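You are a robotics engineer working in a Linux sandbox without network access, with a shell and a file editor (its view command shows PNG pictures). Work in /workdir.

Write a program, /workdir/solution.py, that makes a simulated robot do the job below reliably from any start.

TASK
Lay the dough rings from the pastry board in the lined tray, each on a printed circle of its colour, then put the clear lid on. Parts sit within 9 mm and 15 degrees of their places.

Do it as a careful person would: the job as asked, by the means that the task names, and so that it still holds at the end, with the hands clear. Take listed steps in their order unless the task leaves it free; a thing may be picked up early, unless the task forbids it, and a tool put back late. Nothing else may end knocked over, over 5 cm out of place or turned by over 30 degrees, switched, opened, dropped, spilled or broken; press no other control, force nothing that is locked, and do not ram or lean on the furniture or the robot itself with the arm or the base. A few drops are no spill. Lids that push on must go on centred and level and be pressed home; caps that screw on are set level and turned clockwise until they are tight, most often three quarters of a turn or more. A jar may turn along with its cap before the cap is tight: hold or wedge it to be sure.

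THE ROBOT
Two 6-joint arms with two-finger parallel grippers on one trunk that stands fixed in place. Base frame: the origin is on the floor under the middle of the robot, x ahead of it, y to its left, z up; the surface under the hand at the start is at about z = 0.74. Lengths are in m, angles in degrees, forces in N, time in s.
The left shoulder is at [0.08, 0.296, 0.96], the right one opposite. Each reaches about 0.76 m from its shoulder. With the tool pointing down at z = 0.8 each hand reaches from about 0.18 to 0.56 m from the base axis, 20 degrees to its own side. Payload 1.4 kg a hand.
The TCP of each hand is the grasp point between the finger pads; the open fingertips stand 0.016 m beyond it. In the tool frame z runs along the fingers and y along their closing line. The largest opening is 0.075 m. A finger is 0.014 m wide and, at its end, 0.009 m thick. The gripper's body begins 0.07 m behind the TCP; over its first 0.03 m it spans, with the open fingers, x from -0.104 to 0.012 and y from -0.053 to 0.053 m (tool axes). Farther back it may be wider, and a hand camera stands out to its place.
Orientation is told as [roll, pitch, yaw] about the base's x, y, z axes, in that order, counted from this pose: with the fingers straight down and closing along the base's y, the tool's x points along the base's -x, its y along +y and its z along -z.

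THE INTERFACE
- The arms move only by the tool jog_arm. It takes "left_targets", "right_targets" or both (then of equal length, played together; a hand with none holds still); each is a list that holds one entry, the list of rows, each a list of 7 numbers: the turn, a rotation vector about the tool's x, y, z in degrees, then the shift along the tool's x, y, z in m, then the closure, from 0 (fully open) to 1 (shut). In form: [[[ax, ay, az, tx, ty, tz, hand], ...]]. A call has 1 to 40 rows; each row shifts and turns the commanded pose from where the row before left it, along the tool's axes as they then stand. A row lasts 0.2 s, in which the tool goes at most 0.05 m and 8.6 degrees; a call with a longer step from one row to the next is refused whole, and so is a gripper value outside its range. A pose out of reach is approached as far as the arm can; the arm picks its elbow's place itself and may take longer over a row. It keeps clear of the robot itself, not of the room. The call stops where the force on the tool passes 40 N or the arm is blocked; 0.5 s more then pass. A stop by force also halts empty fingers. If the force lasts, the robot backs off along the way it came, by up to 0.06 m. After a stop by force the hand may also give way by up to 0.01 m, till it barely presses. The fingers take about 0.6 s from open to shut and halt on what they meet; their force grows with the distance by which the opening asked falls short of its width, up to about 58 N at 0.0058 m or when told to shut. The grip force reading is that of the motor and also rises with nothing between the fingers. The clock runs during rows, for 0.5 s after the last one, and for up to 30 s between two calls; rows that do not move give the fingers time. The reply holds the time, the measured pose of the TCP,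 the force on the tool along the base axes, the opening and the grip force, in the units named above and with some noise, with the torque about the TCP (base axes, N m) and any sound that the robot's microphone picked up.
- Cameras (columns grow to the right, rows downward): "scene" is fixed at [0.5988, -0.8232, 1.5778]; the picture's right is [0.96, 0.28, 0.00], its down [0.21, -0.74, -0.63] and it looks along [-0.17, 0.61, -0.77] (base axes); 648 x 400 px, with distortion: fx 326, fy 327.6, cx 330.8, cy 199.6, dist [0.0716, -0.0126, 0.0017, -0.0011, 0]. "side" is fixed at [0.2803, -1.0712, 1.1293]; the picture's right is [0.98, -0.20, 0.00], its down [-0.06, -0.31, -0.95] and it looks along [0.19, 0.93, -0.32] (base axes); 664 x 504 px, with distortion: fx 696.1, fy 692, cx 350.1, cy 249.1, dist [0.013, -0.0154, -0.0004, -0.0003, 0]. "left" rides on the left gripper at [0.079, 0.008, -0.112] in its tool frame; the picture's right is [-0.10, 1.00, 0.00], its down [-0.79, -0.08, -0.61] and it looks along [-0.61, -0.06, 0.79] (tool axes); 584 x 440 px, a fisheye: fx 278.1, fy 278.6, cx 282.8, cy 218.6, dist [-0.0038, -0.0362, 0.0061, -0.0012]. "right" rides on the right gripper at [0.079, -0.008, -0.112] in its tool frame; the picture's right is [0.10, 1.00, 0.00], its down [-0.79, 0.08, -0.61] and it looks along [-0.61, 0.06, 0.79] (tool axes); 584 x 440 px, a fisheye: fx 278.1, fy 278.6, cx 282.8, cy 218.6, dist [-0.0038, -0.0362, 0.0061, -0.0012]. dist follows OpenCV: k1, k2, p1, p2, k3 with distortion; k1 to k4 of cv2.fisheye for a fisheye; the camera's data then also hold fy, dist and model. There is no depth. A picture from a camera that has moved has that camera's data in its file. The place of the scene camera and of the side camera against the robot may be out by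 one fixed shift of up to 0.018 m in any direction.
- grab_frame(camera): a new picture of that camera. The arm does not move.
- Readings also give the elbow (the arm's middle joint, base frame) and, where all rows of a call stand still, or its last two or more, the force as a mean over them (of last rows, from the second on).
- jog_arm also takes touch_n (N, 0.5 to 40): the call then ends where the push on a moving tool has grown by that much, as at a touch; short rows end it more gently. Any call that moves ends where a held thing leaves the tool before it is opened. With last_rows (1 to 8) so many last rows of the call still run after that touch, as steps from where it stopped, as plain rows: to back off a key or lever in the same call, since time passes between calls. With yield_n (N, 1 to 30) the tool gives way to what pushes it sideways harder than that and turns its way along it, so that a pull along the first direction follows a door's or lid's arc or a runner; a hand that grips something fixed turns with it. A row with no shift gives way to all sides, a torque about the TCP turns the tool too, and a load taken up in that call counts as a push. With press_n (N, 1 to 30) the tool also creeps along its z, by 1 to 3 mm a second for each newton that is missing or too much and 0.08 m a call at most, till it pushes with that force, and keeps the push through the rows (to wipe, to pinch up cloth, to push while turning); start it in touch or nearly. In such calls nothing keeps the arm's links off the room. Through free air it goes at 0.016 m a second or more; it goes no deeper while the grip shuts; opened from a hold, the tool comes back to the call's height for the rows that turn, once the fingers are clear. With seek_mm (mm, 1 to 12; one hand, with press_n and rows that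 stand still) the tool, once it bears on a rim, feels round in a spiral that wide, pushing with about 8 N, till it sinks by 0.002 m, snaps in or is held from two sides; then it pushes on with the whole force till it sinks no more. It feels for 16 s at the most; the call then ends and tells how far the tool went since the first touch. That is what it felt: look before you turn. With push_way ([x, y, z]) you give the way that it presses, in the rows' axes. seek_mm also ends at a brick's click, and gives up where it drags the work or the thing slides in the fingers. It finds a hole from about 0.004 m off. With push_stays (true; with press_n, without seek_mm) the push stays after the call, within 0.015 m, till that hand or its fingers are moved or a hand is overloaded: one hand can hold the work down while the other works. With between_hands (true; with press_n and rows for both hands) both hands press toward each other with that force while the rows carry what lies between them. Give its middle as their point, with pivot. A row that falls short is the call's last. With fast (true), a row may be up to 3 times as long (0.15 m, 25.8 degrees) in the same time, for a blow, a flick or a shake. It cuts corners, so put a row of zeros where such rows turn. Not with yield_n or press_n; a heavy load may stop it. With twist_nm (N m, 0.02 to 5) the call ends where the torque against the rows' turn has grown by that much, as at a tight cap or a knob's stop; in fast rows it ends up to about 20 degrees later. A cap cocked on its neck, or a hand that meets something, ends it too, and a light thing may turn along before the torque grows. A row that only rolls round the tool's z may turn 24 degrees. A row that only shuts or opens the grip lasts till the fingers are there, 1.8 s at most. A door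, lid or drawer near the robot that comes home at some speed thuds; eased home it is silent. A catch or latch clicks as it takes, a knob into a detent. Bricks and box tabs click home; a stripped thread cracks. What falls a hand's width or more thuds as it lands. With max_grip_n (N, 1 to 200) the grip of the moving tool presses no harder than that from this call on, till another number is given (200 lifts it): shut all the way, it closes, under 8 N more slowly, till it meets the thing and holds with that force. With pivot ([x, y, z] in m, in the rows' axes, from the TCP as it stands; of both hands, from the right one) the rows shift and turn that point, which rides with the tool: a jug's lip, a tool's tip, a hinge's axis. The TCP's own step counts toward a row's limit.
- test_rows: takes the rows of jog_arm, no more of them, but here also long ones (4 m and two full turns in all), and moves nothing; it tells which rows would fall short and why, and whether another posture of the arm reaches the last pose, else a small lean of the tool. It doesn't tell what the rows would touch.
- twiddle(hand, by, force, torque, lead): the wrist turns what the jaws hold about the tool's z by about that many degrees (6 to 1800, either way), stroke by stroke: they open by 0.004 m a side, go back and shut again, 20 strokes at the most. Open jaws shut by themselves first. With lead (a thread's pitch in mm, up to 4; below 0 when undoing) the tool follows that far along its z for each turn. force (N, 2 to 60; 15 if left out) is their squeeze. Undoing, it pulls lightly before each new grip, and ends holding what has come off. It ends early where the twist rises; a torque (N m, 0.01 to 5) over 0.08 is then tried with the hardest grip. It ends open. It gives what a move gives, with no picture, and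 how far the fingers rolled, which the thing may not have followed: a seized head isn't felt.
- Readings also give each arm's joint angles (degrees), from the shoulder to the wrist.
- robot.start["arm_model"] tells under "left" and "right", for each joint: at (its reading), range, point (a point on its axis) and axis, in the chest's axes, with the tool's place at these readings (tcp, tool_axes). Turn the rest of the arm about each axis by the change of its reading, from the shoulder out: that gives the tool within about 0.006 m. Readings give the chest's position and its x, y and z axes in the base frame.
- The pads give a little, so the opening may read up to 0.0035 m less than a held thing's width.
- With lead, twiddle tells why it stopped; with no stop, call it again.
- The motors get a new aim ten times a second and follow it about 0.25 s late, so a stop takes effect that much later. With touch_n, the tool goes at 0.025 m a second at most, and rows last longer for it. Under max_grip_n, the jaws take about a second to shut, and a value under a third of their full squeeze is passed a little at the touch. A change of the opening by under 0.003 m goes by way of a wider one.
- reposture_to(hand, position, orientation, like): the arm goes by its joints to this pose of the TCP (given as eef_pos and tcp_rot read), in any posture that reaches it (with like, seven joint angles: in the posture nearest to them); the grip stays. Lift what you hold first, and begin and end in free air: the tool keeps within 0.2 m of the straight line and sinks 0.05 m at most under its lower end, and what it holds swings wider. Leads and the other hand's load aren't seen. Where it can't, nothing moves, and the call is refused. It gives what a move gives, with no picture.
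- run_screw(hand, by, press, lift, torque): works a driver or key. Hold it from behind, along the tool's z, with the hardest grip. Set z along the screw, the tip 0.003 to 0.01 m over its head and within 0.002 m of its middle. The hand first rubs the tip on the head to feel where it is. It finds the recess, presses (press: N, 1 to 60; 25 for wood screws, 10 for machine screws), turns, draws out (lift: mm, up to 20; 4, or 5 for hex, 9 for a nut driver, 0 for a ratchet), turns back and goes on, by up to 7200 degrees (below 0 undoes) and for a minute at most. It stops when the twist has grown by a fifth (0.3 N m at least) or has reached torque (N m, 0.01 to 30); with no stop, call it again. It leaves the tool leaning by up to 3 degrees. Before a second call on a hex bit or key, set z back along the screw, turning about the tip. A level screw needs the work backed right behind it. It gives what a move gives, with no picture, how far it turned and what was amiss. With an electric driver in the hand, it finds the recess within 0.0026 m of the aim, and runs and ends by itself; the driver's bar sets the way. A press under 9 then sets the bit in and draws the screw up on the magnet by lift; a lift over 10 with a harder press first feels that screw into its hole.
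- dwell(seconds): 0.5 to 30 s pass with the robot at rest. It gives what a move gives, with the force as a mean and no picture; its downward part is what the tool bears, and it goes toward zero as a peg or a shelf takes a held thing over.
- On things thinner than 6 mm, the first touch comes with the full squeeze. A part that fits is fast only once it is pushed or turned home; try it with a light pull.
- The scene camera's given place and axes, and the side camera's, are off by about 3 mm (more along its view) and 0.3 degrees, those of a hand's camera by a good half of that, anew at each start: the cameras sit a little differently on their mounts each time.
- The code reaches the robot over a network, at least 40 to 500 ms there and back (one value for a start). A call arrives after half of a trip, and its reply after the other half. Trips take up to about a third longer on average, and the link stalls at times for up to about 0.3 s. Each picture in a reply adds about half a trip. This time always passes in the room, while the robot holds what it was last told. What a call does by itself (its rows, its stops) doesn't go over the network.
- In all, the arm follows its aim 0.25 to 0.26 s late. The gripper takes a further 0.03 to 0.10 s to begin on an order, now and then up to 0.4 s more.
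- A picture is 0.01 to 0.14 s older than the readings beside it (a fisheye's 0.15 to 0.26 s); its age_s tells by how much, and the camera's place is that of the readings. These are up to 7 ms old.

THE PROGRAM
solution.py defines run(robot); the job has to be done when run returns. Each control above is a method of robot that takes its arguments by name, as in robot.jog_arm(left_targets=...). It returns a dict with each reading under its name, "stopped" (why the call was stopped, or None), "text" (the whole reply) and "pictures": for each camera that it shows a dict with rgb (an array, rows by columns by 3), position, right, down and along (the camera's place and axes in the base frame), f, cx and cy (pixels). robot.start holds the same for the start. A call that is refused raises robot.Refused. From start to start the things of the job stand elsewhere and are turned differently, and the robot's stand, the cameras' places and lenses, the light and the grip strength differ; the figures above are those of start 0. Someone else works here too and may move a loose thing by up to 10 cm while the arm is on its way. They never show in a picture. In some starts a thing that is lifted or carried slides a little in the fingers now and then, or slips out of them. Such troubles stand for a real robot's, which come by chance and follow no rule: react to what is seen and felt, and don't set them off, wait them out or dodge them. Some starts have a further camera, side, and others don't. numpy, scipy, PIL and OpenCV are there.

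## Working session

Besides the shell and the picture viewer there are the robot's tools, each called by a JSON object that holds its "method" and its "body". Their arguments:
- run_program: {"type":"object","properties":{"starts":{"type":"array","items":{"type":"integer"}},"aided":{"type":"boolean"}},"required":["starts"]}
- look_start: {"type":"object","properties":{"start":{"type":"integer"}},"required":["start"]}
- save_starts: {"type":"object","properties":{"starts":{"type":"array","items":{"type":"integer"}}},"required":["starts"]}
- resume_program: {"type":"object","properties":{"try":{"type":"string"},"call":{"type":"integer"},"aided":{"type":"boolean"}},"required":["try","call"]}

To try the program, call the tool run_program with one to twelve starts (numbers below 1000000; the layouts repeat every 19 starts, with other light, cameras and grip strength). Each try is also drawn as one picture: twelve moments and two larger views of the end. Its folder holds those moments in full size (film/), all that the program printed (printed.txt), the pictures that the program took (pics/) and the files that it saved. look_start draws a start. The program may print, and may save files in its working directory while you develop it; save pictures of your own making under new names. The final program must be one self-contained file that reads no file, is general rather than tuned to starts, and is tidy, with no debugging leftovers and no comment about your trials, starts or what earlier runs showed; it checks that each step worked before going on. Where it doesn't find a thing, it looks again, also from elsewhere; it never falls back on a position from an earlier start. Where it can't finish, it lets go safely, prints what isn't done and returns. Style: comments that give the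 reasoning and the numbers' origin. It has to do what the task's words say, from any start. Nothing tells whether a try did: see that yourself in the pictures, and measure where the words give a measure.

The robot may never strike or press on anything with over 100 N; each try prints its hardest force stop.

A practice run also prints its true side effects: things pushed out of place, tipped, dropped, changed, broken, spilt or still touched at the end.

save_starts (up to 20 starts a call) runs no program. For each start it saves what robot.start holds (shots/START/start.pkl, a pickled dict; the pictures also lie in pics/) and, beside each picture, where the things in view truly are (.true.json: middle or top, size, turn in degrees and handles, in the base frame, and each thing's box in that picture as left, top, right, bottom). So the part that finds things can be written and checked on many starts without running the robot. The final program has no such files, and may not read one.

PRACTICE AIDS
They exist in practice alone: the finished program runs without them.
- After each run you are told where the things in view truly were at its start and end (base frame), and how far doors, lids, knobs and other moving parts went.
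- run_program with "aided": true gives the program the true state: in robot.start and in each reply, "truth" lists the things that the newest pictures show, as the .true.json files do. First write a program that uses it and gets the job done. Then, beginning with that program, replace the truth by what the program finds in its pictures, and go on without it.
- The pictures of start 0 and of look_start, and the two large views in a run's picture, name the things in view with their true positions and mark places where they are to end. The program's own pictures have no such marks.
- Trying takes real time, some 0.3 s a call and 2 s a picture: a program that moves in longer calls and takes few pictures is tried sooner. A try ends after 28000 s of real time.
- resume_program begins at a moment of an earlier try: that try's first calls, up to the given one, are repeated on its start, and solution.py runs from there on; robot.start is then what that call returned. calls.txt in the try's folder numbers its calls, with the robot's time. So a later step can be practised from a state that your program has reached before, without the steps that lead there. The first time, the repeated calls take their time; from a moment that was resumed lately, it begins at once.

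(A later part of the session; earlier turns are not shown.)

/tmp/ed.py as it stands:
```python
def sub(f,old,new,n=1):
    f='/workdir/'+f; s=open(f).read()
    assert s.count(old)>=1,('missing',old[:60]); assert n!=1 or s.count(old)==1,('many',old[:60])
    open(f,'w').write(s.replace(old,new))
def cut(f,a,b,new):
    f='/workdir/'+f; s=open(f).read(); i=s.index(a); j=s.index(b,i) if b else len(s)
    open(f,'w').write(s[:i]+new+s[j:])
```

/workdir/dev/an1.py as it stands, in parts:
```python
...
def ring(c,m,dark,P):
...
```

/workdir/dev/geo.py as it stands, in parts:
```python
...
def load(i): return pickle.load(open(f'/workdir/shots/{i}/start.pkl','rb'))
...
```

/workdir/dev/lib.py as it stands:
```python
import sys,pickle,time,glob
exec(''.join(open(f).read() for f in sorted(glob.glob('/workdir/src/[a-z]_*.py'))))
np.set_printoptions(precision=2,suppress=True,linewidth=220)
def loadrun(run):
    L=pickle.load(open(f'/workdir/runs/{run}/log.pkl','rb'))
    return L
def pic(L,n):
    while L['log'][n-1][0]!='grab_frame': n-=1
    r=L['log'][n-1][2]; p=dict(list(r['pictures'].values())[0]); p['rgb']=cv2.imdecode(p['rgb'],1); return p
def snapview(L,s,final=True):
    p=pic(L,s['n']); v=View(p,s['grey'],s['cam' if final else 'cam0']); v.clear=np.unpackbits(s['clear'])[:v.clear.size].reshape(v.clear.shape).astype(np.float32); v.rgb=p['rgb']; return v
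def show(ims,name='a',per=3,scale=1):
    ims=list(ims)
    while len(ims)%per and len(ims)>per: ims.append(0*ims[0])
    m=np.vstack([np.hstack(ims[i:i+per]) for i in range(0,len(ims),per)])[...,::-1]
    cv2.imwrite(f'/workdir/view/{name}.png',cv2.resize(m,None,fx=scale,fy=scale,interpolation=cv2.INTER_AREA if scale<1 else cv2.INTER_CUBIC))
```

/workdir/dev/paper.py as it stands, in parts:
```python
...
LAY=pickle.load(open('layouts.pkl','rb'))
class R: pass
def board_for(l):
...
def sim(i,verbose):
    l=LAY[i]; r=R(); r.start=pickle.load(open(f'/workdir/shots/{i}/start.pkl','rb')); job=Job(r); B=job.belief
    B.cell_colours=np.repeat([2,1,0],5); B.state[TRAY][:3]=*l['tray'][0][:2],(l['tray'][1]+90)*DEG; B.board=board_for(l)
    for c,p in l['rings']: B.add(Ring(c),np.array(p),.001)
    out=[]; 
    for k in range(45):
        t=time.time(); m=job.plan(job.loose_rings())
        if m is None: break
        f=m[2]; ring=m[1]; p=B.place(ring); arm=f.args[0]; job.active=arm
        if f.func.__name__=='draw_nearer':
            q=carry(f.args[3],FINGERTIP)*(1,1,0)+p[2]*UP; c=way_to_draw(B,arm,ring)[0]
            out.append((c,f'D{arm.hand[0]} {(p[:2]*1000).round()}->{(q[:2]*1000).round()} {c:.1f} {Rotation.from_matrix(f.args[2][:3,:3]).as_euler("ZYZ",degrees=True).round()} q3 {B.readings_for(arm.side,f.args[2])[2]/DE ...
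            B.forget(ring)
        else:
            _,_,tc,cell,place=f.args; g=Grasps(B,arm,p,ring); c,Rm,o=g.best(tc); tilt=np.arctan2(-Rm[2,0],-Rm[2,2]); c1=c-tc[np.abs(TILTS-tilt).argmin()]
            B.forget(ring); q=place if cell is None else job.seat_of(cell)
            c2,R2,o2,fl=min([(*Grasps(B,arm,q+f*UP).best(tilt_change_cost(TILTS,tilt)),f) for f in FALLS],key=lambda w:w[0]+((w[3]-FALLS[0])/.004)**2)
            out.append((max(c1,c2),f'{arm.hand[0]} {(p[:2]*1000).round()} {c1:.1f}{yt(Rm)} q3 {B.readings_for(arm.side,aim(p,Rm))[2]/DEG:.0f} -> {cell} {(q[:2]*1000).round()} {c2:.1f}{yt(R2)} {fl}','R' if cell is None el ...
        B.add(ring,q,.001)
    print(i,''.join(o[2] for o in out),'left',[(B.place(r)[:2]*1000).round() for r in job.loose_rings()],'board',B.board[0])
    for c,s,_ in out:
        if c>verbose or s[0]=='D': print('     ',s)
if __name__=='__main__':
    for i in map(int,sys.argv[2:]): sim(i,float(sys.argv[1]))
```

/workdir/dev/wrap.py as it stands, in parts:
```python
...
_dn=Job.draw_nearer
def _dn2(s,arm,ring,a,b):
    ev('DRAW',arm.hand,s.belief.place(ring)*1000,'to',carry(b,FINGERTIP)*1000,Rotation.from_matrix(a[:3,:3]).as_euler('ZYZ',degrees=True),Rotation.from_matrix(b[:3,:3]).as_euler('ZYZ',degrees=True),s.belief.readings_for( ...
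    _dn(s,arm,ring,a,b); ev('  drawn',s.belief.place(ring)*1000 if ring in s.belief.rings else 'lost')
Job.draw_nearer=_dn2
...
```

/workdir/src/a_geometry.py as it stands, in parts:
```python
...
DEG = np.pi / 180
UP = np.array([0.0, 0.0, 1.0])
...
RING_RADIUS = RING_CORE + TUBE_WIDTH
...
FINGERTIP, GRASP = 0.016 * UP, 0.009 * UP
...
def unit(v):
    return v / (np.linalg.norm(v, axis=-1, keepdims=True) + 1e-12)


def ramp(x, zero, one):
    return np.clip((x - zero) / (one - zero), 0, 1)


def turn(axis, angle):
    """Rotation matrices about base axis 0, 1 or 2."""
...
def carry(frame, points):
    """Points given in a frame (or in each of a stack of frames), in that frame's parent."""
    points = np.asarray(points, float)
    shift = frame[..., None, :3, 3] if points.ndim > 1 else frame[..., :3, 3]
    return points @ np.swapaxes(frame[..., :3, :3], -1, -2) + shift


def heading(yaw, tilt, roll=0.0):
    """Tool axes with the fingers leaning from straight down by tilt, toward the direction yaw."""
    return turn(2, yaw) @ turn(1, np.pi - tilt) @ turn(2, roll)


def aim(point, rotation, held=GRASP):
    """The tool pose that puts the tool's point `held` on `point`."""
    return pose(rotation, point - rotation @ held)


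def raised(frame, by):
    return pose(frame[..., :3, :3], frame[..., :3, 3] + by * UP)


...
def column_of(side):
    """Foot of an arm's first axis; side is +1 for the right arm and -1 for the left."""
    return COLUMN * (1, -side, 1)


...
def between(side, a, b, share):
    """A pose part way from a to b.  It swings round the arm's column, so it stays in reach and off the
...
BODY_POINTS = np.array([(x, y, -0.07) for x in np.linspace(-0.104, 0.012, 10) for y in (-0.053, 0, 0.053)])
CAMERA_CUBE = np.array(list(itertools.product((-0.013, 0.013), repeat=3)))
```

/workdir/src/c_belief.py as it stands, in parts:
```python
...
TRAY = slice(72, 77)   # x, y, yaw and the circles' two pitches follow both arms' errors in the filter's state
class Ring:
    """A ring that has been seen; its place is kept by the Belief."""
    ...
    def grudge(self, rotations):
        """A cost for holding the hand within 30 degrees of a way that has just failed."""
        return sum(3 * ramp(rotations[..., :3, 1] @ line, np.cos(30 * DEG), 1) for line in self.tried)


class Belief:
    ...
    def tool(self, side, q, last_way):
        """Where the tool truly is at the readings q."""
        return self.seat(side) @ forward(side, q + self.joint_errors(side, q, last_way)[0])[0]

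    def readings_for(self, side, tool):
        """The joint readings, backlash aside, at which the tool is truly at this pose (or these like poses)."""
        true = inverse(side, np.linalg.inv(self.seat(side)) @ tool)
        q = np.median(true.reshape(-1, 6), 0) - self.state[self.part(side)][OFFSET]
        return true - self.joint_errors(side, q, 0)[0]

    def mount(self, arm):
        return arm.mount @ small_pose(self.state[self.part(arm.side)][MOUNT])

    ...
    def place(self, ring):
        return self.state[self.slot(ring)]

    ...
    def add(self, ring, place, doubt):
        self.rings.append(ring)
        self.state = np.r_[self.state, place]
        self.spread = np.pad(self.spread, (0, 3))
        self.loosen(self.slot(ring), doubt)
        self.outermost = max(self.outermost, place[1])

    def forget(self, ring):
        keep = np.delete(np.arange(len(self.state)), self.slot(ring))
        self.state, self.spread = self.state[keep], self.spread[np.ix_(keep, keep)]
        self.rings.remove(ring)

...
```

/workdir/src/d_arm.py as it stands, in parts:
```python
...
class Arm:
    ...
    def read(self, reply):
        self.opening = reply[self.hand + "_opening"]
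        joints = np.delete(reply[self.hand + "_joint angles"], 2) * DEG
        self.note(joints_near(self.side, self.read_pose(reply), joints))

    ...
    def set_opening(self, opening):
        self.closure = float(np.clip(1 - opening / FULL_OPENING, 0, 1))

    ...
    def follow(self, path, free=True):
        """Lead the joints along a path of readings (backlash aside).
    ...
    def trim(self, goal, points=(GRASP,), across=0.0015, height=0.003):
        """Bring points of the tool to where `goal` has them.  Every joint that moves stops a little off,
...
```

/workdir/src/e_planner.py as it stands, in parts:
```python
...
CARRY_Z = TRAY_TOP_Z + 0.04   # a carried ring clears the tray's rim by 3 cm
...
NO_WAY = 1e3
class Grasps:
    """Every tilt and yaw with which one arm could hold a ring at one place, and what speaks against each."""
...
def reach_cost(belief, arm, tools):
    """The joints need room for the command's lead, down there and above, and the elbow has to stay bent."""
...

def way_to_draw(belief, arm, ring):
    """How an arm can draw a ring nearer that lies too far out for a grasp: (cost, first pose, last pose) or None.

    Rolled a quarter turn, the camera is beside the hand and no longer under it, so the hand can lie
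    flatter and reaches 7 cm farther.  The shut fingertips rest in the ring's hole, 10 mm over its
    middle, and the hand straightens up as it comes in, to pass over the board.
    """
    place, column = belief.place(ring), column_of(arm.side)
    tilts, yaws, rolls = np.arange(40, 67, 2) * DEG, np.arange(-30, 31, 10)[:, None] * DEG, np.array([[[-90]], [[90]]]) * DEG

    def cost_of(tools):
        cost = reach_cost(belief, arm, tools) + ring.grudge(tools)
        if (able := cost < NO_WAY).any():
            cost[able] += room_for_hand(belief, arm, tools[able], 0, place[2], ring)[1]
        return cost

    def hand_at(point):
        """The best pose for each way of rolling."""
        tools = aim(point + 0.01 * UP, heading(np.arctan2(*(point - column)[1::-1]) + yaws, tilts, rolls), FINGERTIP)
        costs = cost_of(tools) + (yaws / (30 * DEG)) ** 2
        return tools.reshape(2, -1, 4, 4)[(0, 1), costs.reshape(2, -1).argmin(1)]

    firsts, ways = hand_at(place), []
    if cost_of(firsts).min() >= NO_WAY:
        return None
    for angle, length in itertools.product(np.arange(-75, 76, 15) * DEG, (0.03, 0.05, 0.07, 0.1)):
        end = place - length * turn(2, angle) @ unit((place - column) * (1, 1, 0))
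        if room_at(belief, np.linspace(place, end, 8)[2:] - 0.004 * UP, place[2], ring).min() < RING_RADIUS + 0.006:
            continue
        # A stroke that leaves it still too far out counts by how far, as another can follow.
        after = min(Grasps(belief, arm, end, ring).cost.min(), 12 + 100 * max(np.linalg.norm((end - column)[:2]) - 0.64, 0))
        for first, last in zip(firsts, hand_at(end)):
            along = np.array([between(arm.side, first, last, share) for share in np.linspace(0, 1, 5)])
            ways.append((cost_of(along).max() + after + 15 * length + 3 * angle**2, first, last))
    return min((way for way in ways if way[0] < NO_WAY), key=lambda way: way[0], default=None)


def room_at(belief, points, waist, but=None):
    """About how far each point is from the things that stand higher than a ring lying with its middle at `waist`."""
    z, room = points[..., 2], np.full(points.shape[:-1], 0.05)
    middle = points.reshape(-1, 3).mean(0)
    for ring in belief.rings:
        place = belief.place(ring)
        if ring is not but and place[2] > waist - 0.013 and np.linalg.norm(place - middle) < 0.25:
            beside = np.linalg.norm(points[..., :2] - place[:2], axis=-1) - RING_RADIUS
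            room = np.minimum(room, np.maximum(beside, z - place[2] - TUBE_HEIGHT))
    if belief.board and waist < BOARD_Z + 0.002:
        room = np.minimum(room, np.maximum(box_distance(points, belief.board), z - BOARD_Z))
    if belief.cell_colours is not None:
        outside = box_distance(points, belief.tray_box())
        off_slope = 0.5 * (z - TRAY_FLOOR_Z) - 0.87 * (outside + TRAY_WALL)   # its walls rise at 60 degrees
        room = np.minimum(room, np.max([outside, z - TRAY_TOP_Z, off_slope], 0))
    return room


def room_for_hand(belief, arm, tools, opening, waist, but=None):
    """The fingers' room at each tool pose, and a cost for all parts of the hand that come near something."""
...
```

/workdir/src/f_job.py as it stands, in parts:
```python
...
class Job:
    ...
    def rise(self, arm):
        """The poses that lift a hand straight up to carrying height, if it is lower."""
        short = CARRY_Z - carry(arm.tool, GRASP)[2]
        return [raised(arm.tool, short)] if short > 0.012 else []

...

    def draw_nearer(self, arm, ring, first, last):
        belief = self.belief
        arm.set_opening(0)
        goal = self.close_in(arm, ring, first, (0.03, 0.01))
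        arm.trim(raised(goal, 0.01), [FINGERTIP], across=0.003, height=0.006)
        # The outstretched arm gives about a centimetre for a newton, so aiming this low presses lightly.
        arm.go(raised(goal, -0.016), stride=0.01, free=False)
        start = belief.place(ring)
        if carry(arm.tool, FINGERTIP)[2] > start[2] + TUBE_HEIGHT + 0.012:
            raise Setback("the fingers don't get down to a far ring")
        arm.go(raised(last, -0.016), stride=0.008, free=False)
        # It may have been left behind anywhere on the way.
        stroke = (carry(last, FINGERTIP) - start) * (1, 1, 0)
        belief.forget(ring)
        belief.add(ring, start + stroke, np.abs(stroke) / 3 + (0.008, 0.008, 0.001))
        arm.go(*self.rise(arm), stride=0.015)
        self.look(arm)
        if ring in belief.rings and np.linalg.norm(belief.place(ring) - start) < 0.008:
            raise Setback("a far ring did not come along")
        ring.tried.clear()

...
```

View /workdir/runs/013_start7/pics/000_scene.png

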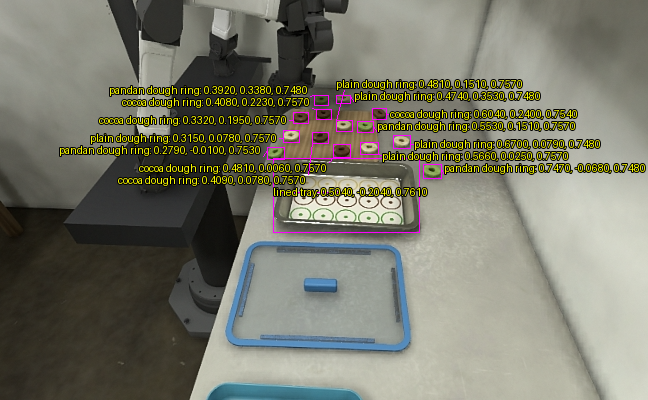

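View /workdir/runs/012_start64/film/08_851s.png

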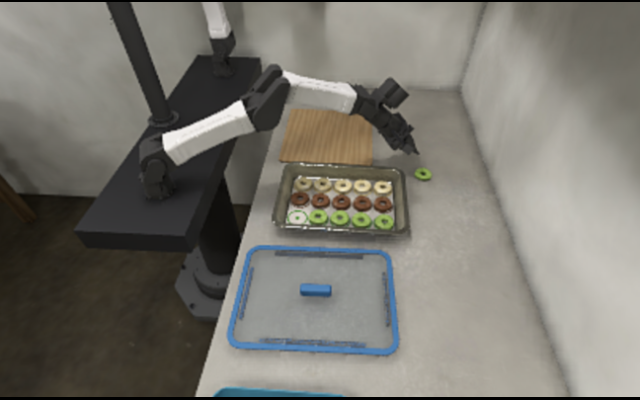

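```bash
cd /workdir; sed -n 333,430p runs/012_start64/events.txt | cut -c1-200 | grep -v -E "inhand|plan"
```

```text
365   811   laid off [5.7 1.5 0.3]
365   811 DRAW right [746.3 -60.3 746.6] to [701.3 -38.6 756.6] [ 19.2 128.  -90. ] [ 22.2 140.  -90. ] [ 24.8  79.7  44.3   0.5  96.6 -88.9]
367   817   see r (2, 2) 15 T [-0.1  0.6  0.2]
369   820   see r (1, 1) 15 T [0.3 0.3 1.1]
370   823   trim [0.8 1.6 5.5] -> [0.8 1.6 5.5] 0
374   831   see r (1, 2) 15 T [-0.2  0.3 -0.1] +2[747. -60. 748.] -2[701. -39. 747.]
374   831   drawn lost
374   831 DRAW right [747.4 -60.3 747.8] to [717.5 -62.6 757.8] [ 19.2 128.  -90. ] [ 19.9 138.  -90. ] [ 24.7  80.   43.4   1.1  96.6 -89. ]
378   837   see r (2, 2) 15 T [ 0.  -0.1  0. ]
380   840   see r (2, 2) 15 T [ 0.  -0.4 -0. ]
381   843   trim [ 1.3 -0.6  4.8] -> [ 1.3 -0.6  4.8] 0
385   851   see r (1, 2) 15 T [ 0.1 -0.1  0.1] ~2[29.5  2.8  0. ]
385   851   drawn [746.9 -59.7 747.8]
385   851 DRAW right [746.9 -59.7 747.8] to [717.  -62.  757.8] [ 19.3 128.  -90. ] [ 19.9 138.  -90. ] [ 24.8  79.9  43.5   1.1  96.6 -89. ]
387   854   see r (2, 2) 15 T [0.1 0.2 0.4]
389   858   see r (1, 1) 15 T [0.2 0.1 0.6]
394   867   trim [1.7 2.9 6.5] -> [3.  1.3 8. ] 4
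398   875   see r (1, 2) 16 T [-0.1 -0.1 -0.1] +2[747. -60. 748.]
398   875   drawn [717.  -62.  747.8]
400   883   see r (8, 8) 16 T [ 0.6  0.1 -0.2]
402   887   see r (9, 9) 16 T [-0.2 -0.9 -0.3]
402   887 SURVEY
404   892   see r (12, 13) 16 T [0.4 0.4 0.2] ~0[ 0.7 -3.1 -3.4]
406   895   see r (10, 10) 16 T [-0.1 -0.3 -0.5] ~0[-3.8  0.6  4.3]
408   899   see r (11, 11) 16 T [-0.5  0.2 -0.3]
410   904   see r (5, 5) 15 T [-0.3  0.2 -0.2] -2[717. -62. 748.]
412   907   see r (10, 10) 15 T [-0.   0.4 -0.1]
415   918   see l (9, 9) 15 T [ 0.1  0.9 -0.5]
417   922   see l (1, 1) 15 T [ 0.  -0.3  0.1]
419   927   see l (10, 10) 15 T [ 0.5  0.3 -0.2]
421   930   see l (14, 15) 15 T [0.3 0.3 1.3] ~0[ 2.1  2.1 -0.8]
423   934   see l (12, 13) 15 T [0.8 0.  0.8]
425   938   see l (13, 14) 15 T [-0.3  0.2  0.3] ~1[-1.7 -3.5 -0. ] ~1[-1.7 -3.5 -0. ] ~0[-1.7 -3.6  0. ] ~2[-1.8 -3.6  0.1] ~1[-1.7 -3.4  0. ] ~0[-1.6 -3.3 -0.1] ~2[-2.1 -3.5  0.3] ~2[-1.8 -3.4  0.2]
425   938   board (array([0.4, 0.1]), 1.5707963267948966, array([0.1, 0.1])) tray [ 503.  -199.5   -8.2   58.6   64. ]
425   938 DRAW right [745.9 -59.1 746.8] to [721.2 -76.  756.8] [ 19.4 128.  -90. ] [ 18.7 138.  -90. ] [ 24.9  79.9  43.7   0.8  96.5 -88.9]
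428   953   see r (2, 2) 15 T [-0.1  0.2  0.2]
430   956   see r (2, 2) 15 T [-0.   0.1  0.2]
435   966   trim [3.1 0.2 6. ] -> [ 3.4 -0.7  6.4] 4
439   974   see r (1, 2) 16 T [0.2 0.6 0.9] +2[747. -59. 748.]
439   974   drawn [721.2 -76.  746.8]
441   981   see r (8, 8) 16 T [ 0.5  0.4 -0. ]
443   985   see r (9, 9) 16 T [-0.3 -0.1 -0.3]
443   985 SURVEY
445   989   see r (15, 15) 16 T [0.2 0.1 0. ]
447   994   see r (11, 11) 16 T [-0.1  0.5  0.1] ~2[ 1.5  2.4 -2.6]
449   999   see r (11, 12) 16 T [ 0.2 -0.4  0.1]
451  1004   see r (1, 1) 16 T [0.1 0.2 0.3]
453  1008   see r (11, 11) 16 T [-0.3  0.1 -0.3]
456  1019   see l (9, 9) 16 T [-0.5 -0.1 -0.6]
458  1023   see l (1, 1) 16 T [ 0.   0.3 -0.1]
460  1029   see l (14, 15) 16 T [0.2 0.1 0.1]
462  1033   see l (11, 12) 16 T [-0.4  0.4 -0.2]
464  1037   see l (9, 10) 16 T [0.1 0.  0.4]
466  1042   see l (15, 17) 16 T [ 0.2 -0.3  0.3]
466  1042   board (array([0.4, 0.1]), 1.5707963267948966, array([0.1, 0.1])) tray [ 504.4 -198.5   -4.3   58.6   64. ]
466  1042 SURVEY
469  1052   see r (5, 5) 16 T [ 0.3 -0.1  0.3]
471  1056   see r (9, 9) 16 T [-0.1  0.2  0. ]
473  1060   see r (13, 13) 16 T [-0.3 -0.   0.3]
475  1064   see r (14, 14) 16 T [-0.2  0.3 -0. ]
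477  1069   see r (6, 6) 16 T [0.1 0.1 0.3]
480  1081   see l (7, 7) 16 T [0.2 0.2 0.1]
482  1085   see l (0, 0) 16 T [0. 0. 0.]
484  1089   see l (1, 1) 16 T [ 0.4  0.2 -0.1]
486  1092   see l (5, 5) 16 T [ 0.3 -0.7  0.6]
488  1096   see l (14, 14) 16 T [ 0.  -0.2  0.2]
490  1100   see l (15, 17) 15 T [0.5 2.  0.2] -2[721. -76. 747.]
490  1100   board (array([0.4, 0.1]), 0.01538343170586867, array([0.1, 0.2])) tray [ 504.3 -198.6   -3.8   58.6   64. ]
490  1100 DRAW right [745.7 -59.4 746.8] to [700.6 -37.7 756.8] [ 19.3 128.  -90. ] [ 22.3 140.  -90. ] [ 24.8  79.9  43.7   0.9  96.5 -88.9]
493  1114   see r (2, 2) 15 T [0.1 0.5 0.6]
495  1117   see r (2, 2) 15 T [-0.2  0.3  0.3]
496  1120   trim [1.3 0.9 5.9] -> [1.3 0.9 5.9] 0
500  1128   see r (1, 2) 15 T [-0.2  0.3 -0.1] ~2[ 22.7 -14.4   1. ]
500  1128   drawn [723.3 -52.1 747.8]
500  1128 DRAW right [723.3 -52.1 747.8] to [632.3 -10.6 757.8] [ 20.5 134.  -90. ] [ 26.8 140.  -90. ] [ 26.   76.6  45.5   8.5  96.2 -88.5]
502  1131   see r (2, 2) 15 T [ 0.3 -0.3  0.1]
504  1134   see r (2, 2) 15 T [ 0.1 -0.3  0.1]
505  1137   trim [ 0.4 -1.  -1.5] -> [ 0.4 -1.  -1.5] 0
509  1146   see r (2, 2) 15 T [-0.2  1.   0.3] ~2[ 6.4 -0.3  0. ]
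509  1146   drawn [638.7 -10.9 747.8]
509  1146 PICK right pandan [639. -11. 748.] cost 8.2 yaw/tilt 9 40 open 61
511  1155   see r (2, 2) 15 T [0.2 0.5 0.3]
513  1159   see r (1, 1) 15 T [ 0.1 -0.1  0.3]
514  1162   trim [-0.3 -0.8  0.1] -> [-0.3 -0.8  0.1] 0
516  1165   grip 0.0499 6.5 at [640.8 -10.1 749.2]
516  1165   held [3.  0.  9.6] 40
```

```bash
cd /workdir/dev; cat > s7.py <<'E'
from paper import *
def setup(i):
    l=LAY[i]; r=R(); r.start=pickle.load(open(f'/workdir/shots/{i}/start.pkl','rb')); job=Job(r); B=job.belief
    B.cell_colours=np.repeat([2,1,0],5); B.state[TRAY][:3]=*l['tray'][0][:2],(l['tray'][1]+90)*DEG; B.board=board_for(l)
    for c,p in l['rings']: B.add(Ring(c),np.array(p),.001)
    return job,B
if __name__=='__main__':
  for i,xy in ((7,(.747,-.068)),(12,(.724,-.011)),(12,(.779,.102)),(4,(.756,.035)),(15,(.679,-.057))):
    job,B=setup(i); ring=min(B.rings,key=lambda r:np.linalg.norm(B.place(r)[:2]-xy)); p=B.place(ring)
    for r in list(B.rings):
        if r is not ring: B.forget(r)
    print(i,p)
    for arm in job.arms:
      for op in (0,.02,.04,.06,.075):
        res=[]
        for roll in (-110,-90,-70,-50,50,70,90,110):
            tilts,yaws=np.arange(30,80,2)*DEG,np.arange(-45,46,5)[:,None]*DEG
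            az=np.arctan2(*(p-column_of(arm.side))[1::-1])
            Rm=heading(az+yaws,tilts,roll*DEG)
            tip=FINGERTIP+(0,-np.sign(roll)*(op/2+.0045 if op else 0),0)
            T=aim(p+.01*UP,Rm,tip); rc=reach_cost(B,arm,T)
            pts=np.r_[BODY_POINTS,BODY_POINTS-(0,0,.03),arm.mount[:3,3]+CAMERA_CUBE]
            bulk=carry(T,pts); room=np.minimum(room_at(B,bulk,p[2],ring),bulk[...,2]-.74).min(-1)
            c=rc+(np.maximum(0.018-room,0)/0.006)**2
            k=np.unravel_index(c.argmin(),c.shape)
            if c[k]<NO_WAY: res.append((round(c[k],1),roll,round(yaws[k[0],0]/DEG),round(tilts[k[1]]/DEG),round(room[k]*1000),round(B.readings_for(arm.side,T[k])[2]/DEG)))
        if res: print('  ',arm.hand,op,[tuple(map(float,x)) for x in sorted(res)[:4]])
E
OMP_NUM_THREADS=1 python3 s7.py
```

```text
7 [ 0.75 -0.07  0.75]
   right 0 [(5.1, -50.0, -10.0, 64.0, 7.0, 40.0), (8.1, 50.0, -10.0, 56.0, 5.0, 36.0), (9.1, -70.0, -15.0, 66.0, 4.0, 36.0), (13.2, 70.0, -5.0, 54.0, -1.0, 37.0)]
   right 0.02 [(2.8, -50.0, -15.0, 68.0, 11.0, 40.0), (6.6, -70.0, -15.0, 72.0, 4.0, 43.0), (9.5, 50.0, -5.0, 60.0, 1.0, 40.0), (11.5, 90.0, -20.0, 56.0, -2.0, 45.0)]
   right 0.04 [(1.5, -50.0, -15.0, 72.0, 11.0, 47.0), (4.7, -70.0, -20.0, 76.0, 9.0, 38.0), (8.4, 50.0, -5.0, 62.0, 2.0, 41.0), (8.4, 110.0, -10.0, 52.0, 4.0, 39.0)]
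   right 0.06 [(0.8, -50.0, -20.0, 74.0, 14.0, 45.0), (4.4, -70.0, -20.0, 78.0, 7.0, 41.0), (5.2, -90.0, 15.0, 58.0, 6.0, 42.0), (5.2, 90.0, -15.0, 58.0, 6.0, 42.0)]
   right 0.075 [(1.2, -50.0, -25.0, 76.0, 15.0, 42.0), (2.7, -90.0, 15.0, 60.0, 9.0, 43.0), (2.7, 90.0, -15.0, 60.0, 9.0, 43.0), (4.0, 70.0, -20.0, 64.0, 8.0, 42.0)]
12 [ 0.72 -0.01  0.75]
   right 0 [(1.4, -50.0, 10.0, 58.0, 14.0, 43.0), (1.6, -70.0, 5.0, 56.0, 12.0, 43.0), (2.2, -90.0, -5.0, 56.0, 13.0, 40.0), (4.8, 50.0, -20.0, 58.0, 7.0, 41.0)]
   right 0.02 [(0.4, -50.0, 5.0, 62.0, 17.0, 45.0), (0.5, -90.0, -5.0, 62.0, 15.0, 45.0), (0.6, -70.0, 0.0, 62.0, 14.0, 46.0), (2.6, 50.0, -15.0, 60.0, 12.0, 40.0)]
   right 0.04 [(0.0, -90.0, -5.0, 66.0, 18.0, 48.0), (0.0, -50.0, 5.0, 66.0, 17.0, 50.0), (0.1, -70.0, 0.0, 64.0, 19.0, 47.0), (1.5, 50.0, -10.0, 62.0, 14.0, 42.0)]
   right 0.06 [(0.0, -90.0, -5.0, 70.0, 21.0, 51.0), (0.0, -70.0, -5.0, 70.0, 18.0, 51.0), (0.0, -50.0, 0.0, 68.0, 21.0, 50.0), (0.3, 70.0, -25.0, 66.0, 16.0, 46.0)]
   right 0.075 [(0.0, -90.0, -10.0, 76.0, 19.0, 50.0), (0.0, -70.0, -10.0, 74.0, 19.0, 51.0), (0.0, -50.0, -5.0, 70.0, 22.0, 51.0), (0.0, 70.0, -15.0, 66.0, 18.0, 48.0)]
   left 0 [(1.2, -90.0, 15.0, 56.0, 13.0, 44.0), (1.2, 90.0, -15.0, 56.0, 13.0, 44.0), (3.5, -70.0, 15.0, 58.0, 9.0, 41.0), (3.5, 70.0, -15.0, 58.0, 9.0, 41.0)]
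   left 0.02 [(0.2, -90.0, 15.0, 62.0, 15.0, 48.0), (0.2, 90.0, -15.0, 62.0, 15.0, 48.0), (1.2, -70.0, 10.0, 62.0, 14.0, 43.0), (1.2, 70.0, -15.0, 62.0, 14.0, 43.0)]
   left 0.04 [(0.0, -90.0, 10.0, 66.0, 18.0, 51.0), (0.0, 90.0, -20.0, 66.0, 18.0, 51.0), (0.3, 70.0, -10.0, 66.0, 16.0, 47.0), (0.4, -70.0, 5.0, 66.0, 16.0, 46.0)]
   left 0.06 [(0.0, -90.0, 5.0, 68.0, 24.0, 49.0), (0.0, -70.0, 5.0, 70.0, 18.0, 49.0), (0.0, 70.0, -15.0, 70.0, 18.0, 49.0), (0.0, 90.0, -25.0, 68.0, 24.0, 49.0)]
   left 0.075 [(0.0, -90.0, 0.0, 72.0, 25.0, 50.0), (0.0, -70.0, 0.0, 74.0, 19.0, 51.0), (0.0, 70.0, -20.0, 74.0, 19.0, 51.0), (0.0, 90.0, -30.0, 72.0, 25.0, 50.0)]
12 [0.78 0.1  0.75]
   left 0 [(2.1, -90.0, 15.0, 62.0, 12.0, 42.0), (4.6, -70.0, 15.0, 62.0, 11.0, 37.0), (4.6, 70.0, -15.0, 62.0, 11.0, 37.0), (5.2, 50.0, -10.0, 66.0, 8.0, 38.0)]
   left 0.02 [(0.6, -90.0, 15.0, 68.0, 15.0, 46.0), (1.9, -70.0, 10.0, 68.0, 13.0, 41.0), (1.9, 70.0, -10.0, 68.0, 13.0, 41.0), (2.3, 90.0, -15.0, 64.0, 12.0, 41.0)]
   left 0.04 [(0.1, -90.0, 15.0, 72.0, 17.0, 48.0), (0.7, -70.0, 10.0, 72.0, 15.0, 44.0), (0.7, 70.0, -10.0, 72.0, 15.0, 44.0), (0.8, 90.0, -15.0, 68.0, 15.0, 44.0)]
   left 0.06 [(0.0, -90.0, 15.0, 76.0, 19.0, 49.0), (0.1, 90.0, -15.0, 72.0, 18.0, 47.0), (0.2, -70.0, 10.0, 76.0, 16.0, 47.0), (0.2, 70.0, -10.0, 76.0, 16.0, 47.0)]
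   left 0.075 [(0.0, -90.0, 10.0, 78.0, 22.0, 50.0), (0.0, -70.0, 10.0, 78.0, 19.0, 48.0), (0.0, 70.0, -10.0, 78.0, 19.0, 48.0), (0.0, 90.0, -15.0, 76.0, 19.0, 49.0)]
4 [0.76 0.04 0.75]
   left 0 [(1.8, -90.0, 15.0, 60.0, 15.0, 40.0), (1.8, 90.0, -15.0, 60.0, 15.0, 40.0), (4.0, -70.0, 15.0, 62.0, 11.0, 38.0), (4.0, 70.0, -15.0, 62.0, 11.0, 38.0)]
   left 0.02 [(0.5, -90.0, 15.0, 66.0, 18.0, 44.0), (0.5, 90.0, -15.0, 66.0, 18.0, 44.0), (1.7, -70.0, 10.0, 68.0, 13.0, 42.0), (1.7, 70.0, -10.0, 68.0, 13.0, 42.0)]
   left 0.04 [(0.0, -90.0, 15.0, 72.0, 17.0, 48.0), (0.0, 90.0, -15.0, 72.0, 17.0, 48.0), (0.5, -70.0, 10.0, 72.0, 15.0, 45.0), (0.5, 70.0, -10.0, 72.0, 15.0, 45.0)]
   left 0.06 [(0.0, -90.0, 10.0, 76.0, 21.0, 50.0), (0.0, -70.0, 10.0, 76.0, 18.0, 48.0), (0.0, 70.0, -10.0, 76.0, 18.0, 48.0), (0.0, 90.0, -20.0, 76.0, 19.0, 49.0)]
   left 0.075 [(0.0, -90.0, 10.0, 76.0, 28.0, 49.0), (0.0, -70.0, 10.0, 78.0, 22.0, 49.0), (0.0, 70.0, -10.0, 78.0, 22.0, 49.0), (0.0, 90.0, -20.0, 76.0, 26.0, 49.0)]
15 [ 0.68 -0.06  0.75]
   right 0 [(0.0, -70.0, -25.0, 54.0, 23.0, 50.0), (0.0, -50.0, -20.0, 52.0, 23.0, 52.0), (0.1, -90.0, -30.0, 58.0, 17.0, 49.0), (0.4, 90.0, -20.0, 36.0, 14.0, 52.0)]
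   right 0.02 [(0.0, -90.0, 10.0, 40.0, 17.0, 53.0), (0.0, -70.0, -30.0, 60.0, 26.0, 50.0), (0.0, -50.0, -25.0, 56.0, 26.0, 53.0), (0.0, 90.0, -20.0, 40.0, 17.0, 54.0)]
   right 0.04 [(0.0, -90.0, 0.0, 44.0, 18.0, 53.0), (0.0, -70.0, -35.0, 68.0, 21.0, 51.0), (0.0, -50.0, -30.0, 58.0, 24.0, 51.0), (0.0, 70.0, -35.0, 48.0, 17.0, 51.0)]
   right 0.06 [(0.0, -110.0, -5.0, 44.0, 19.0, 51.0), (0.0, -90.0, -35.0, 72.0, 22.0, 49.0), (0.0, -70.0, -35.0, 66.0, 28.0, 49.0), (0.0, -50.0, -35.0, 62.0, 20.0, 52.0)]
   right 0.075 [(0.0, -110.0, -10.0, 48.0, 19.0, 51.0), (0.0, -90.0, -35.0, 74.0, 21.0, 50.0), (0.0, -70.0, -40.0, 74.0, 20.0, 50.0), (0.0, -50.0, -35.0, 62.0, 27.0, 53.0)]
   left 0 [(0.0, -90.0, -5.0, 58.0, 19.0, 51.0), (0.0, -70.0, 25.0, 56.0, 18.0, 50.0), (0.0, 50.0, -25.0, 60.0, 19.0, 50.0), (0.0, 70.0, -30.0, 58.0, 18.0, 50.0)]
   left 0.02 [(0.0, -90.0, -10.0, 64.0, 21.0, 49.0), (0.0, -70.0, 25.0, 60.0, 23.0, 51.0), (0.0, 50.0, -25.0, 64.0, 22.0, 50.0), (0.0, 70.0, -30.0, 62.0, 23.0, 50.0)]
   left 0.04 [(0.0, -90.0, -10.0, 66.0, 27.0, 50.0), (0.0, -70.0, -10.0, 66.0, 21.0, 50.0), (0.0, 50.0, -25.0, 66.0, 25.0, 49.0), (0.0, 70.0, -35.0, 68.0, 22.0, 50.0)]
   left 0.06 [(0.0, -110.0, 0.0, 58.0, 19.0, 49.0), (0.0, -90.0, -15.0, 74.0, 24.0, 50.0), (0.0, -70.0, -15.0, 72.0, 22.0, 51.0), (0.0, 50.0, -25.0, 70.0, 24.0, 51.0)]
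   left 0.075 [(0.0, -110.0, 0.0, 60.0, 21.0, 50.0), (0.0, -90.0, -15.0, 74.0, 29.0, 49.0), (0.0, -70.0, -20.0, 78.0, 22.0, 51.0), (0.0, -50.0, 25.0, 70.0, 18.0, 48.0)]
```

```bash
cd /workdir; cp -r src /tmp/src_bak3; cat /tmp/ed.py; python3 - <<'E'
exec(open('/tmp/ed.py').read())
cut('e_planner.py','def way_to_draw','def room_at','''def way_to_draw(belief, arm, ring):
    """How an arm can draw a ring nearer that lies too far out for a grasp.
    Gives (cost, first pose, last pose, opening, the point of the tool that draws) or None.

    Rolled to one side, the camera is no longer under the hand, so the hand can lie flatter and reaches
    7 cm farther.  The lower fingertip rests in the ring's hole, 10 mm over its middle, and the hand
    straightens up as it comes in.  Opening the jaws lifts the gripper's body, over the tray's rim if need be.
    """
    place, column = belief.place(ring), column_of(arm.side)
    tilts, yaws = np.arange(40, 75, 2) * DEG, np.arange(-35, 36, 5)[:, None] * DEG

    def cost_of(tools, opening):
        cost = reach_cost(belief, arm, tools) + ring.grudge(tools)
        if (able := cost < NO_WAY).any():
            cost[able] += room_for_hand(belief, arm, tools[able], opening, place[2], ring)[1]
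        return cost + ramp(tools[..., 2, 2], -0.6, -0.3) ** 2   # the flatter the finger, the less it hooks

    def hand_at(point, roll, opening):
        tip = FINGERTIP - (0, np.sign(roll) * opening / 2, 0)
        tools = aim(point + 0.01 * UP, heading(np.arctan2(*(point - column)[1::-1]) + yaws, tilts, roll), tip)
        costs = cost_of(tools, opening) + (yaws / (30 * DEG)) ** 2
        return costs.min(), tools.reshape(-1, 4, 4)[costs.argmin()], roll, opening, tip

    starts = [hand_at(place, roll * DEG, opening) for roll in (-90, -55, 55, 90) for opening in (0, 0.05)]
    starts, ways = sorted((start for start in starts if start[0] < NO_WAY), key=lambda start: start[0])[:2], []
    for angle, length in itertools.product(np.arange(-75, 76, 15) * DEG, (0.03, 0.05, 0.07, 0.1)) if starts else []:
        end = place - length * turn(2, angle) @ unit((place - column) * (1, 1, 0))
        if room_at(belief, np.linspace(place, end, 8)[2:] - 0.004 * UP, place[2], ring).min() < RING_RADIUS + 0.006:
            continue
        # A stroke that leaves it still too far out counts by how far, as another can follow.
        after = min(Grasps(belief, arm, end, ring).cost.min(), 12 + 100 * max(np.linalg.norm((end - column)[:2]) - 0.64, 0))
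        for _, first, roll, opening, tip in starts:
            last = hand_at(end, roll, opening)[1]
            along = np.array([between(arm.side, first, last, share) for share in np.linspace(0, 1, 5)])
            ways.append((cost_of(along, opening).max() + after + 15 * length + 3 * angle**2, first, last, opening, tip))
    return min((way for way in ways if way[0] < NO_WAY), key=lambda way: way[0], default=None)


''')
sub('f_job.py','''    def draw_nearer(self, arm, ring, first, last):
        belief = self.belief
        arm.set_opening(0)
''','''    def draw_nearer(self, arm, ring, first, last, opening, tip):
        belief = self.belief
        arm.set_opening(opening)
''')
sub('f_job.py','arm.trim(raised(goal, 0.01), [FINGERTIP], across','arm.trim(raised(goal, 0.01), [tip], across')
sub('f_job.py','if carry(arm.tool, FINGERTIP)[2] > start[2]','if carry(arm.tool, tip)[2] > start[2]')
sub('f_job.py','stroke = (carry(last, FINGERTIP) - start)','stroke = (carry(last, tip) - start)')
sub('f_job.py','''        short = CARRY_Z - carry(arm.tool, GRASP)[2]
''','''        short = CARRY_Z - carry(arm.tool, GRASP)[2] + arm.opening / 2 * abs(arm.tool[2, 1])   # rolled, one finger hangs lower
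''')
E
sed -i 's/def _dn2(s,arm,ring,a,b):/def _dn2(s,arm,ring,a,b,op,tip):/; s/carry(b,FINGERTIP)\*1000,/carry(b,tip)*1000,op,/; s/_dn(s,arm,ring,a,b);/_dn(s,arm,ring,a,b,op,tip);/' dev/wrap.py
sed -i 's/carry(f.args\[3\],FINGERTIP)/carry(f.args[3],f.args[5])/; s/ q3 {B.readings_for(arm.side,f.args\[2\])/ {Rotation.from_matrix(f.args[3][:3,:3]).as_euler("ZYZ",degrees=True).round()} op {f.args[4]} q3 {B.readings_for(arm.side,f.args[2])/' dev/paper.py
cd dev; (OMP_NUM_THREADS=1 python3 paper.py 12 7 4 11 6 > /tmp/p1.txt &  OMP_NUM_THREADS=1 python3 paper.py 12 12 13 3 9 > /tmp/p2.txt; wait); cat /tmp/p1.txt /tmp/p2.txt
```

```text
def sub(f,old,new,n=1):
    f='/workdir/'+f; s=open(f).read()
    assert s.count(old)>=1,('missing',old[:60]); assert n!=1 or s.count(old)==1,('many',old[:60])
    open(f,'w').write(s.replace(old,new))
def cut(f,a,b,new):
    f='/workdir/'+f; s=open(f).read(); i=s.index(a); j=s.index(b,i) if b else len(s)
    open(f,'w').write(s[:i]+new+s[j:])
7 LLLLLLRLLLRLLRLLL left [array([747., -68.])] board [0.44 0.09]Traceback (most recent call last):
  File "<stdin>", line 2, in <module>
  File "<string>", line 6, in cut
FileNotFoundError: [Errno 2] No such file or directory: '/workdir/e_planner.py'
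Traceback (most recent call last):
  File "/workdir/dev/paper.py", line 37, in <module>
    for i in map(int,sys.argv[2:]): sim(i,float(sys.argv[1]))
                                    ~~~^^^^^^^^^^^^^^^^^^^^^^
  File "/workdir/dev/paper.py", line 24, in sim
    q=carry(f.args[3],f.args[5])*(1,1,0)+p[2]*UP; c=way_to_draw(B,arm,ring)[0]
                      ~~~~~~^^^
IndexError: tuple index out of range
Traceback (most recent call last):
  File "/workdir/dev/paper.py", line 37, in <module>
    for i in map(int,sys.argv[2:]): sim(i,float(sys.argv[1]))
                                    ~~~^^^^^^^^^^^^^^^^^^^^^^
  File "/workdir/dev/paper.py", line 24, in sim
    q=carry(f.args[3],f.args[5])*(1,1,0)+p[2]*UP; c=way_to_draw(B,arm,ring)[0]
                      ~~~~~~^^^
IndexError: tuple index out of range
```

```bash
cd /workdir; python3 - <<'E'
exec(open('/tmp/ed.py').read())
cut('src/e_planner.py','def way_to_draw','def room_at','''def way_to_draw(belief, arm, ring):
    """How an arm can draw a ring nearer that lies too far out for a grasp.
    Gives (cost, first pose, last pose, opening, the point of the tool that draws) or None.

    Rolled to one side, the camera is no longer under the hand, so the hand can lie flatter and reaches
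    7 cm farther.  The lower fingertip rests in the ring's hole, 10 mm over its middle, and the hand
    straightens up as it comes in.  Opening the jaws lifts the gripper's body, over the tray's rim if need be.
    """
    place, column = belief.place(ring), column_of(arm.side)
    tilts, yaws = np.arange(40, 75, 2) * DEG, np.arange(-35, 36, 5)[:, None] * DEG

    def cost_of(tools, opening):
        cost = reach_cost(belief, arm, tools) + ring.grudge(tools)
        if (able := cost < NO_WAY).any():
            cost[able] += room_for_hand(belief, arm, tools[able], opening, place[2], ring)[1]
        return cost + ramp(tools[..., 2, 2], -0.6, -0.3) ** 2   # the flatter the finger, the less it hooks

    def hand_at(point, roll, opening):
        tip = FINGERTIP - (0, np.sign(roll) * opening / 2, 0)
        tools = aim(point + 0.01 * UP, heading(np.arctan2(*(point - column)[1::-1]) + yaws, tilts, roll), tip)
        costs = cost_of(tools, opening) + (yaws / (30 * DEG)) ** 2
        return costs.min(), tools.reshape(-1, 4, 4)[costs.argmin()], roll, opening, tip

    starts = [hand_at(place, roll * DEG, opening) for roll in (-90, -55, 55, 90) for opening in (0, 0.05)]
    starts, ways = sorted((start for start in starts if start[0] < NO_WAY), key=lambda start: start[0])[:2], []
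    for angle, length in itertools.product(np.arange(-75, 76, 15) * DEG, (0.03, 0.05, 0.07, 0.1)) if starts else []:
        end = place - length * turn(2, angle) @ unit((place - column) * (1, 1, 0))
        if room_at(belief, np.linspace(place, end, 8)[2:] - 0.004 * UP, place[2], ring).min() < RING_RADIUS + 0.006:
            continue
        # A stroke that leaves it still too far out counts by how far, as another can follow.
        after = min(Grasps(belief, arm, end, ring).cost.min(), 12 + 100 * max(np.linalg.norm((end - column)[:2]) - 0.64, 0))
        for _, first, roll, opening, tip in starts:
            last = hand_at(end, roll, opening)[1]
            along = np.array([between(arm.side, first, last, share) for share in np.linspace(0, 1, 5)])
            ways.append((cost_of(along, opening).max() + after + 15 * length + 3 * angle**2, first, last, opening, tip))
    return min((way for way in ways if way[0] < NO_WAY), key=lambda way: way[0], default=None)


''')
sub('src/f_job.py','''    def draw_nearer(self, arm, ring, first, last):
        belief = self.belief
        arm.set_opening(0)
''','''    def draw_nearer(self, arm, ring, first, last, opening, tip):
        belief = self.belief
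        arm.set_opening(opening)
''')
sub('src/f_job.py','arm.trim(raised(goal, 0.01), [FINGERTIP], across','arm.trim(raised(goal, 0.01), [tip], across')
sub('src/f_job.py','if carry(arm.tool, FINGERTIP)[2] > start[2]','if carry(arm.tool, tip)[2] > start[2]')
sub('src/f_job.py','stroke = (carry(last, FINGERTIP) - start)','stroke = (carry(last, tip) - start)')
sub('src/f_job.py','''        short = CARRY_Z - carry(arm.tool, GRASP)[2]
''','''        short = CARRY_Z - carry(arm.tool, GRASP)[2] + arm.opening / 2 * abs(arm.tool[2, 1])   # rolled, one finger hangs lower
''')
E
cd dev; (OMP_NUM_THREADS=1 python3 paper.py 12 7 4 11 6 > /tmp/p1.txt &  OMP_NUM_THREADS=1 python3 paper.py 12 12 13 3 9 > /tmp/p2.txt; wait); cat /tmp/p1.txt /tmp/p2.txt
```

```text
7 LLLLLLRLLLRLLRLLLDDL left [] board [0.44 0.09]
      Dr [747. -68.]->[657. -24.] 19.9 [  4. 114. -55.] [ 25. 134. -55.] op 0.05 q3 36 4s
      Dl [657. -24.]->[631.  -9.] 2.2 [-28. 138. -90.] [-28. 140. -90.] op 0 q3 51 6s
4 LLLLLLLRLLLRLRLLLDRL left [] board [0.43 0.1 ]
      Dl [756.  35.]->[663.  71.] 4.1 [-31. 110.  90.] [-21. 140.  90.] op 0.05 q3 46 4s
11 LLLLLLLRLLLLLLDLDL left [] board [0.47 0.22]
      Dl [759. 290.]->[659. 291.] 2.3 [ -1. 132. -90.] [ -1. 140. -90.] op 0 q3 50 7s
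      Dl [775. 101.]->[679. 128.] 3.8 [-31. 112.  90.] [-16. 140.  90.] op 0.05 q3 47 4s
6 LLLLLLLRLLLLLDLDLDL left [] board [0.47 0.2 ]
      Dl [715. 190.]->[685. 195.] 1.7 [-10. 140. -90.] [-10. 140. -90.] op 0 q3 56 8s
      Dl [775. 372.]->[676. 362.] 2.5 [  6. 124. -90.] [  6. 140. -90.] op 0 q3 49 8s
      Dl [748.  86.]->[653. 116.] 2.5 [-17. 124. -90.] [-17. 140. -90.] op 0 q3 48 4s
12 LLDRLDRLDLLLRLLLRLRLLRLDDDRL left [] board [0.51 0.09]
      Dl [731. 246.]->[701. 248.] 2.1 [ -5. 138. -90.] [ -5. 140. -90.] op 0 q3 55 5s
      Dl [779. 102.]->[709. 173.] 7.8 [ -0. 110. -90.] [-11. 136. -90.] op 0.05 q3 46 5s
      Dl [709. 173.]->[696. 146.] 7.9 [-11. 140. -90.] [-14. 140. -90.] op 0 q3 58 3s
      r [459.   7.] 1.9(38, 46) q3 113 -> 14 [ 714. -146.] 12.1(19, 46) 0.012
      Dr [724. -11.]->[696. -23.] 18.1 [ 24. 118. -90.] [ 19. 126. -90.] op 0.05 q3 47 3s
      Dl [696. -23.]->[711.  46.] 24.1 [-22. 128. -90.] [-21. 132. -90.] op 0 q3 50 1s
      Dl [711.  46.]->[696. 144.] 7.3 [-21. 132. -90.] [-14. 140. -90.] op 0 q3 50 2s
13 LLLLLLLRLLRLRLRLLDLDL left [] board [0.43 0.1 ]
      Dl [654.  -2.]->[627.  12.] 1.8 [-27. 140. -90.] [-27. 140. -90.] op 0 q3 55 8s
      Dl [755.  43.]->[661.  78.] 3.8 [-10. 112. -90.] [-20. 140. -90.] op 0.05 q3 47 4s
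3 LLLLLLLRLLRLRLRLLDLDL left [] board [0.46 0.11]
      Dl [740. 121.]->[643. 146.] 2.3 [-15. 130. -90.] [-15. 140. -90.] op 0 q3 50 9s
      Dl [661.  11.]->[644.  36.] 3.0 [-26. 140. -90.] [-24. 140. -90.] op 0 q3 54 4s
9 LLLLLLRLLLLRLLLDRLDL left [] board [0.45 0.12]
      Dl [732. 162.]->[683. 172.] 2.0 [-12. 136. -90.] [-12. 140. -90.] op 0 q3 50 9s
      Dl [687.   7.]->[642.  28.] 2.3 [-25. 134. -90.] [-25. 140. -90.] op 0 q3 50 5s
```

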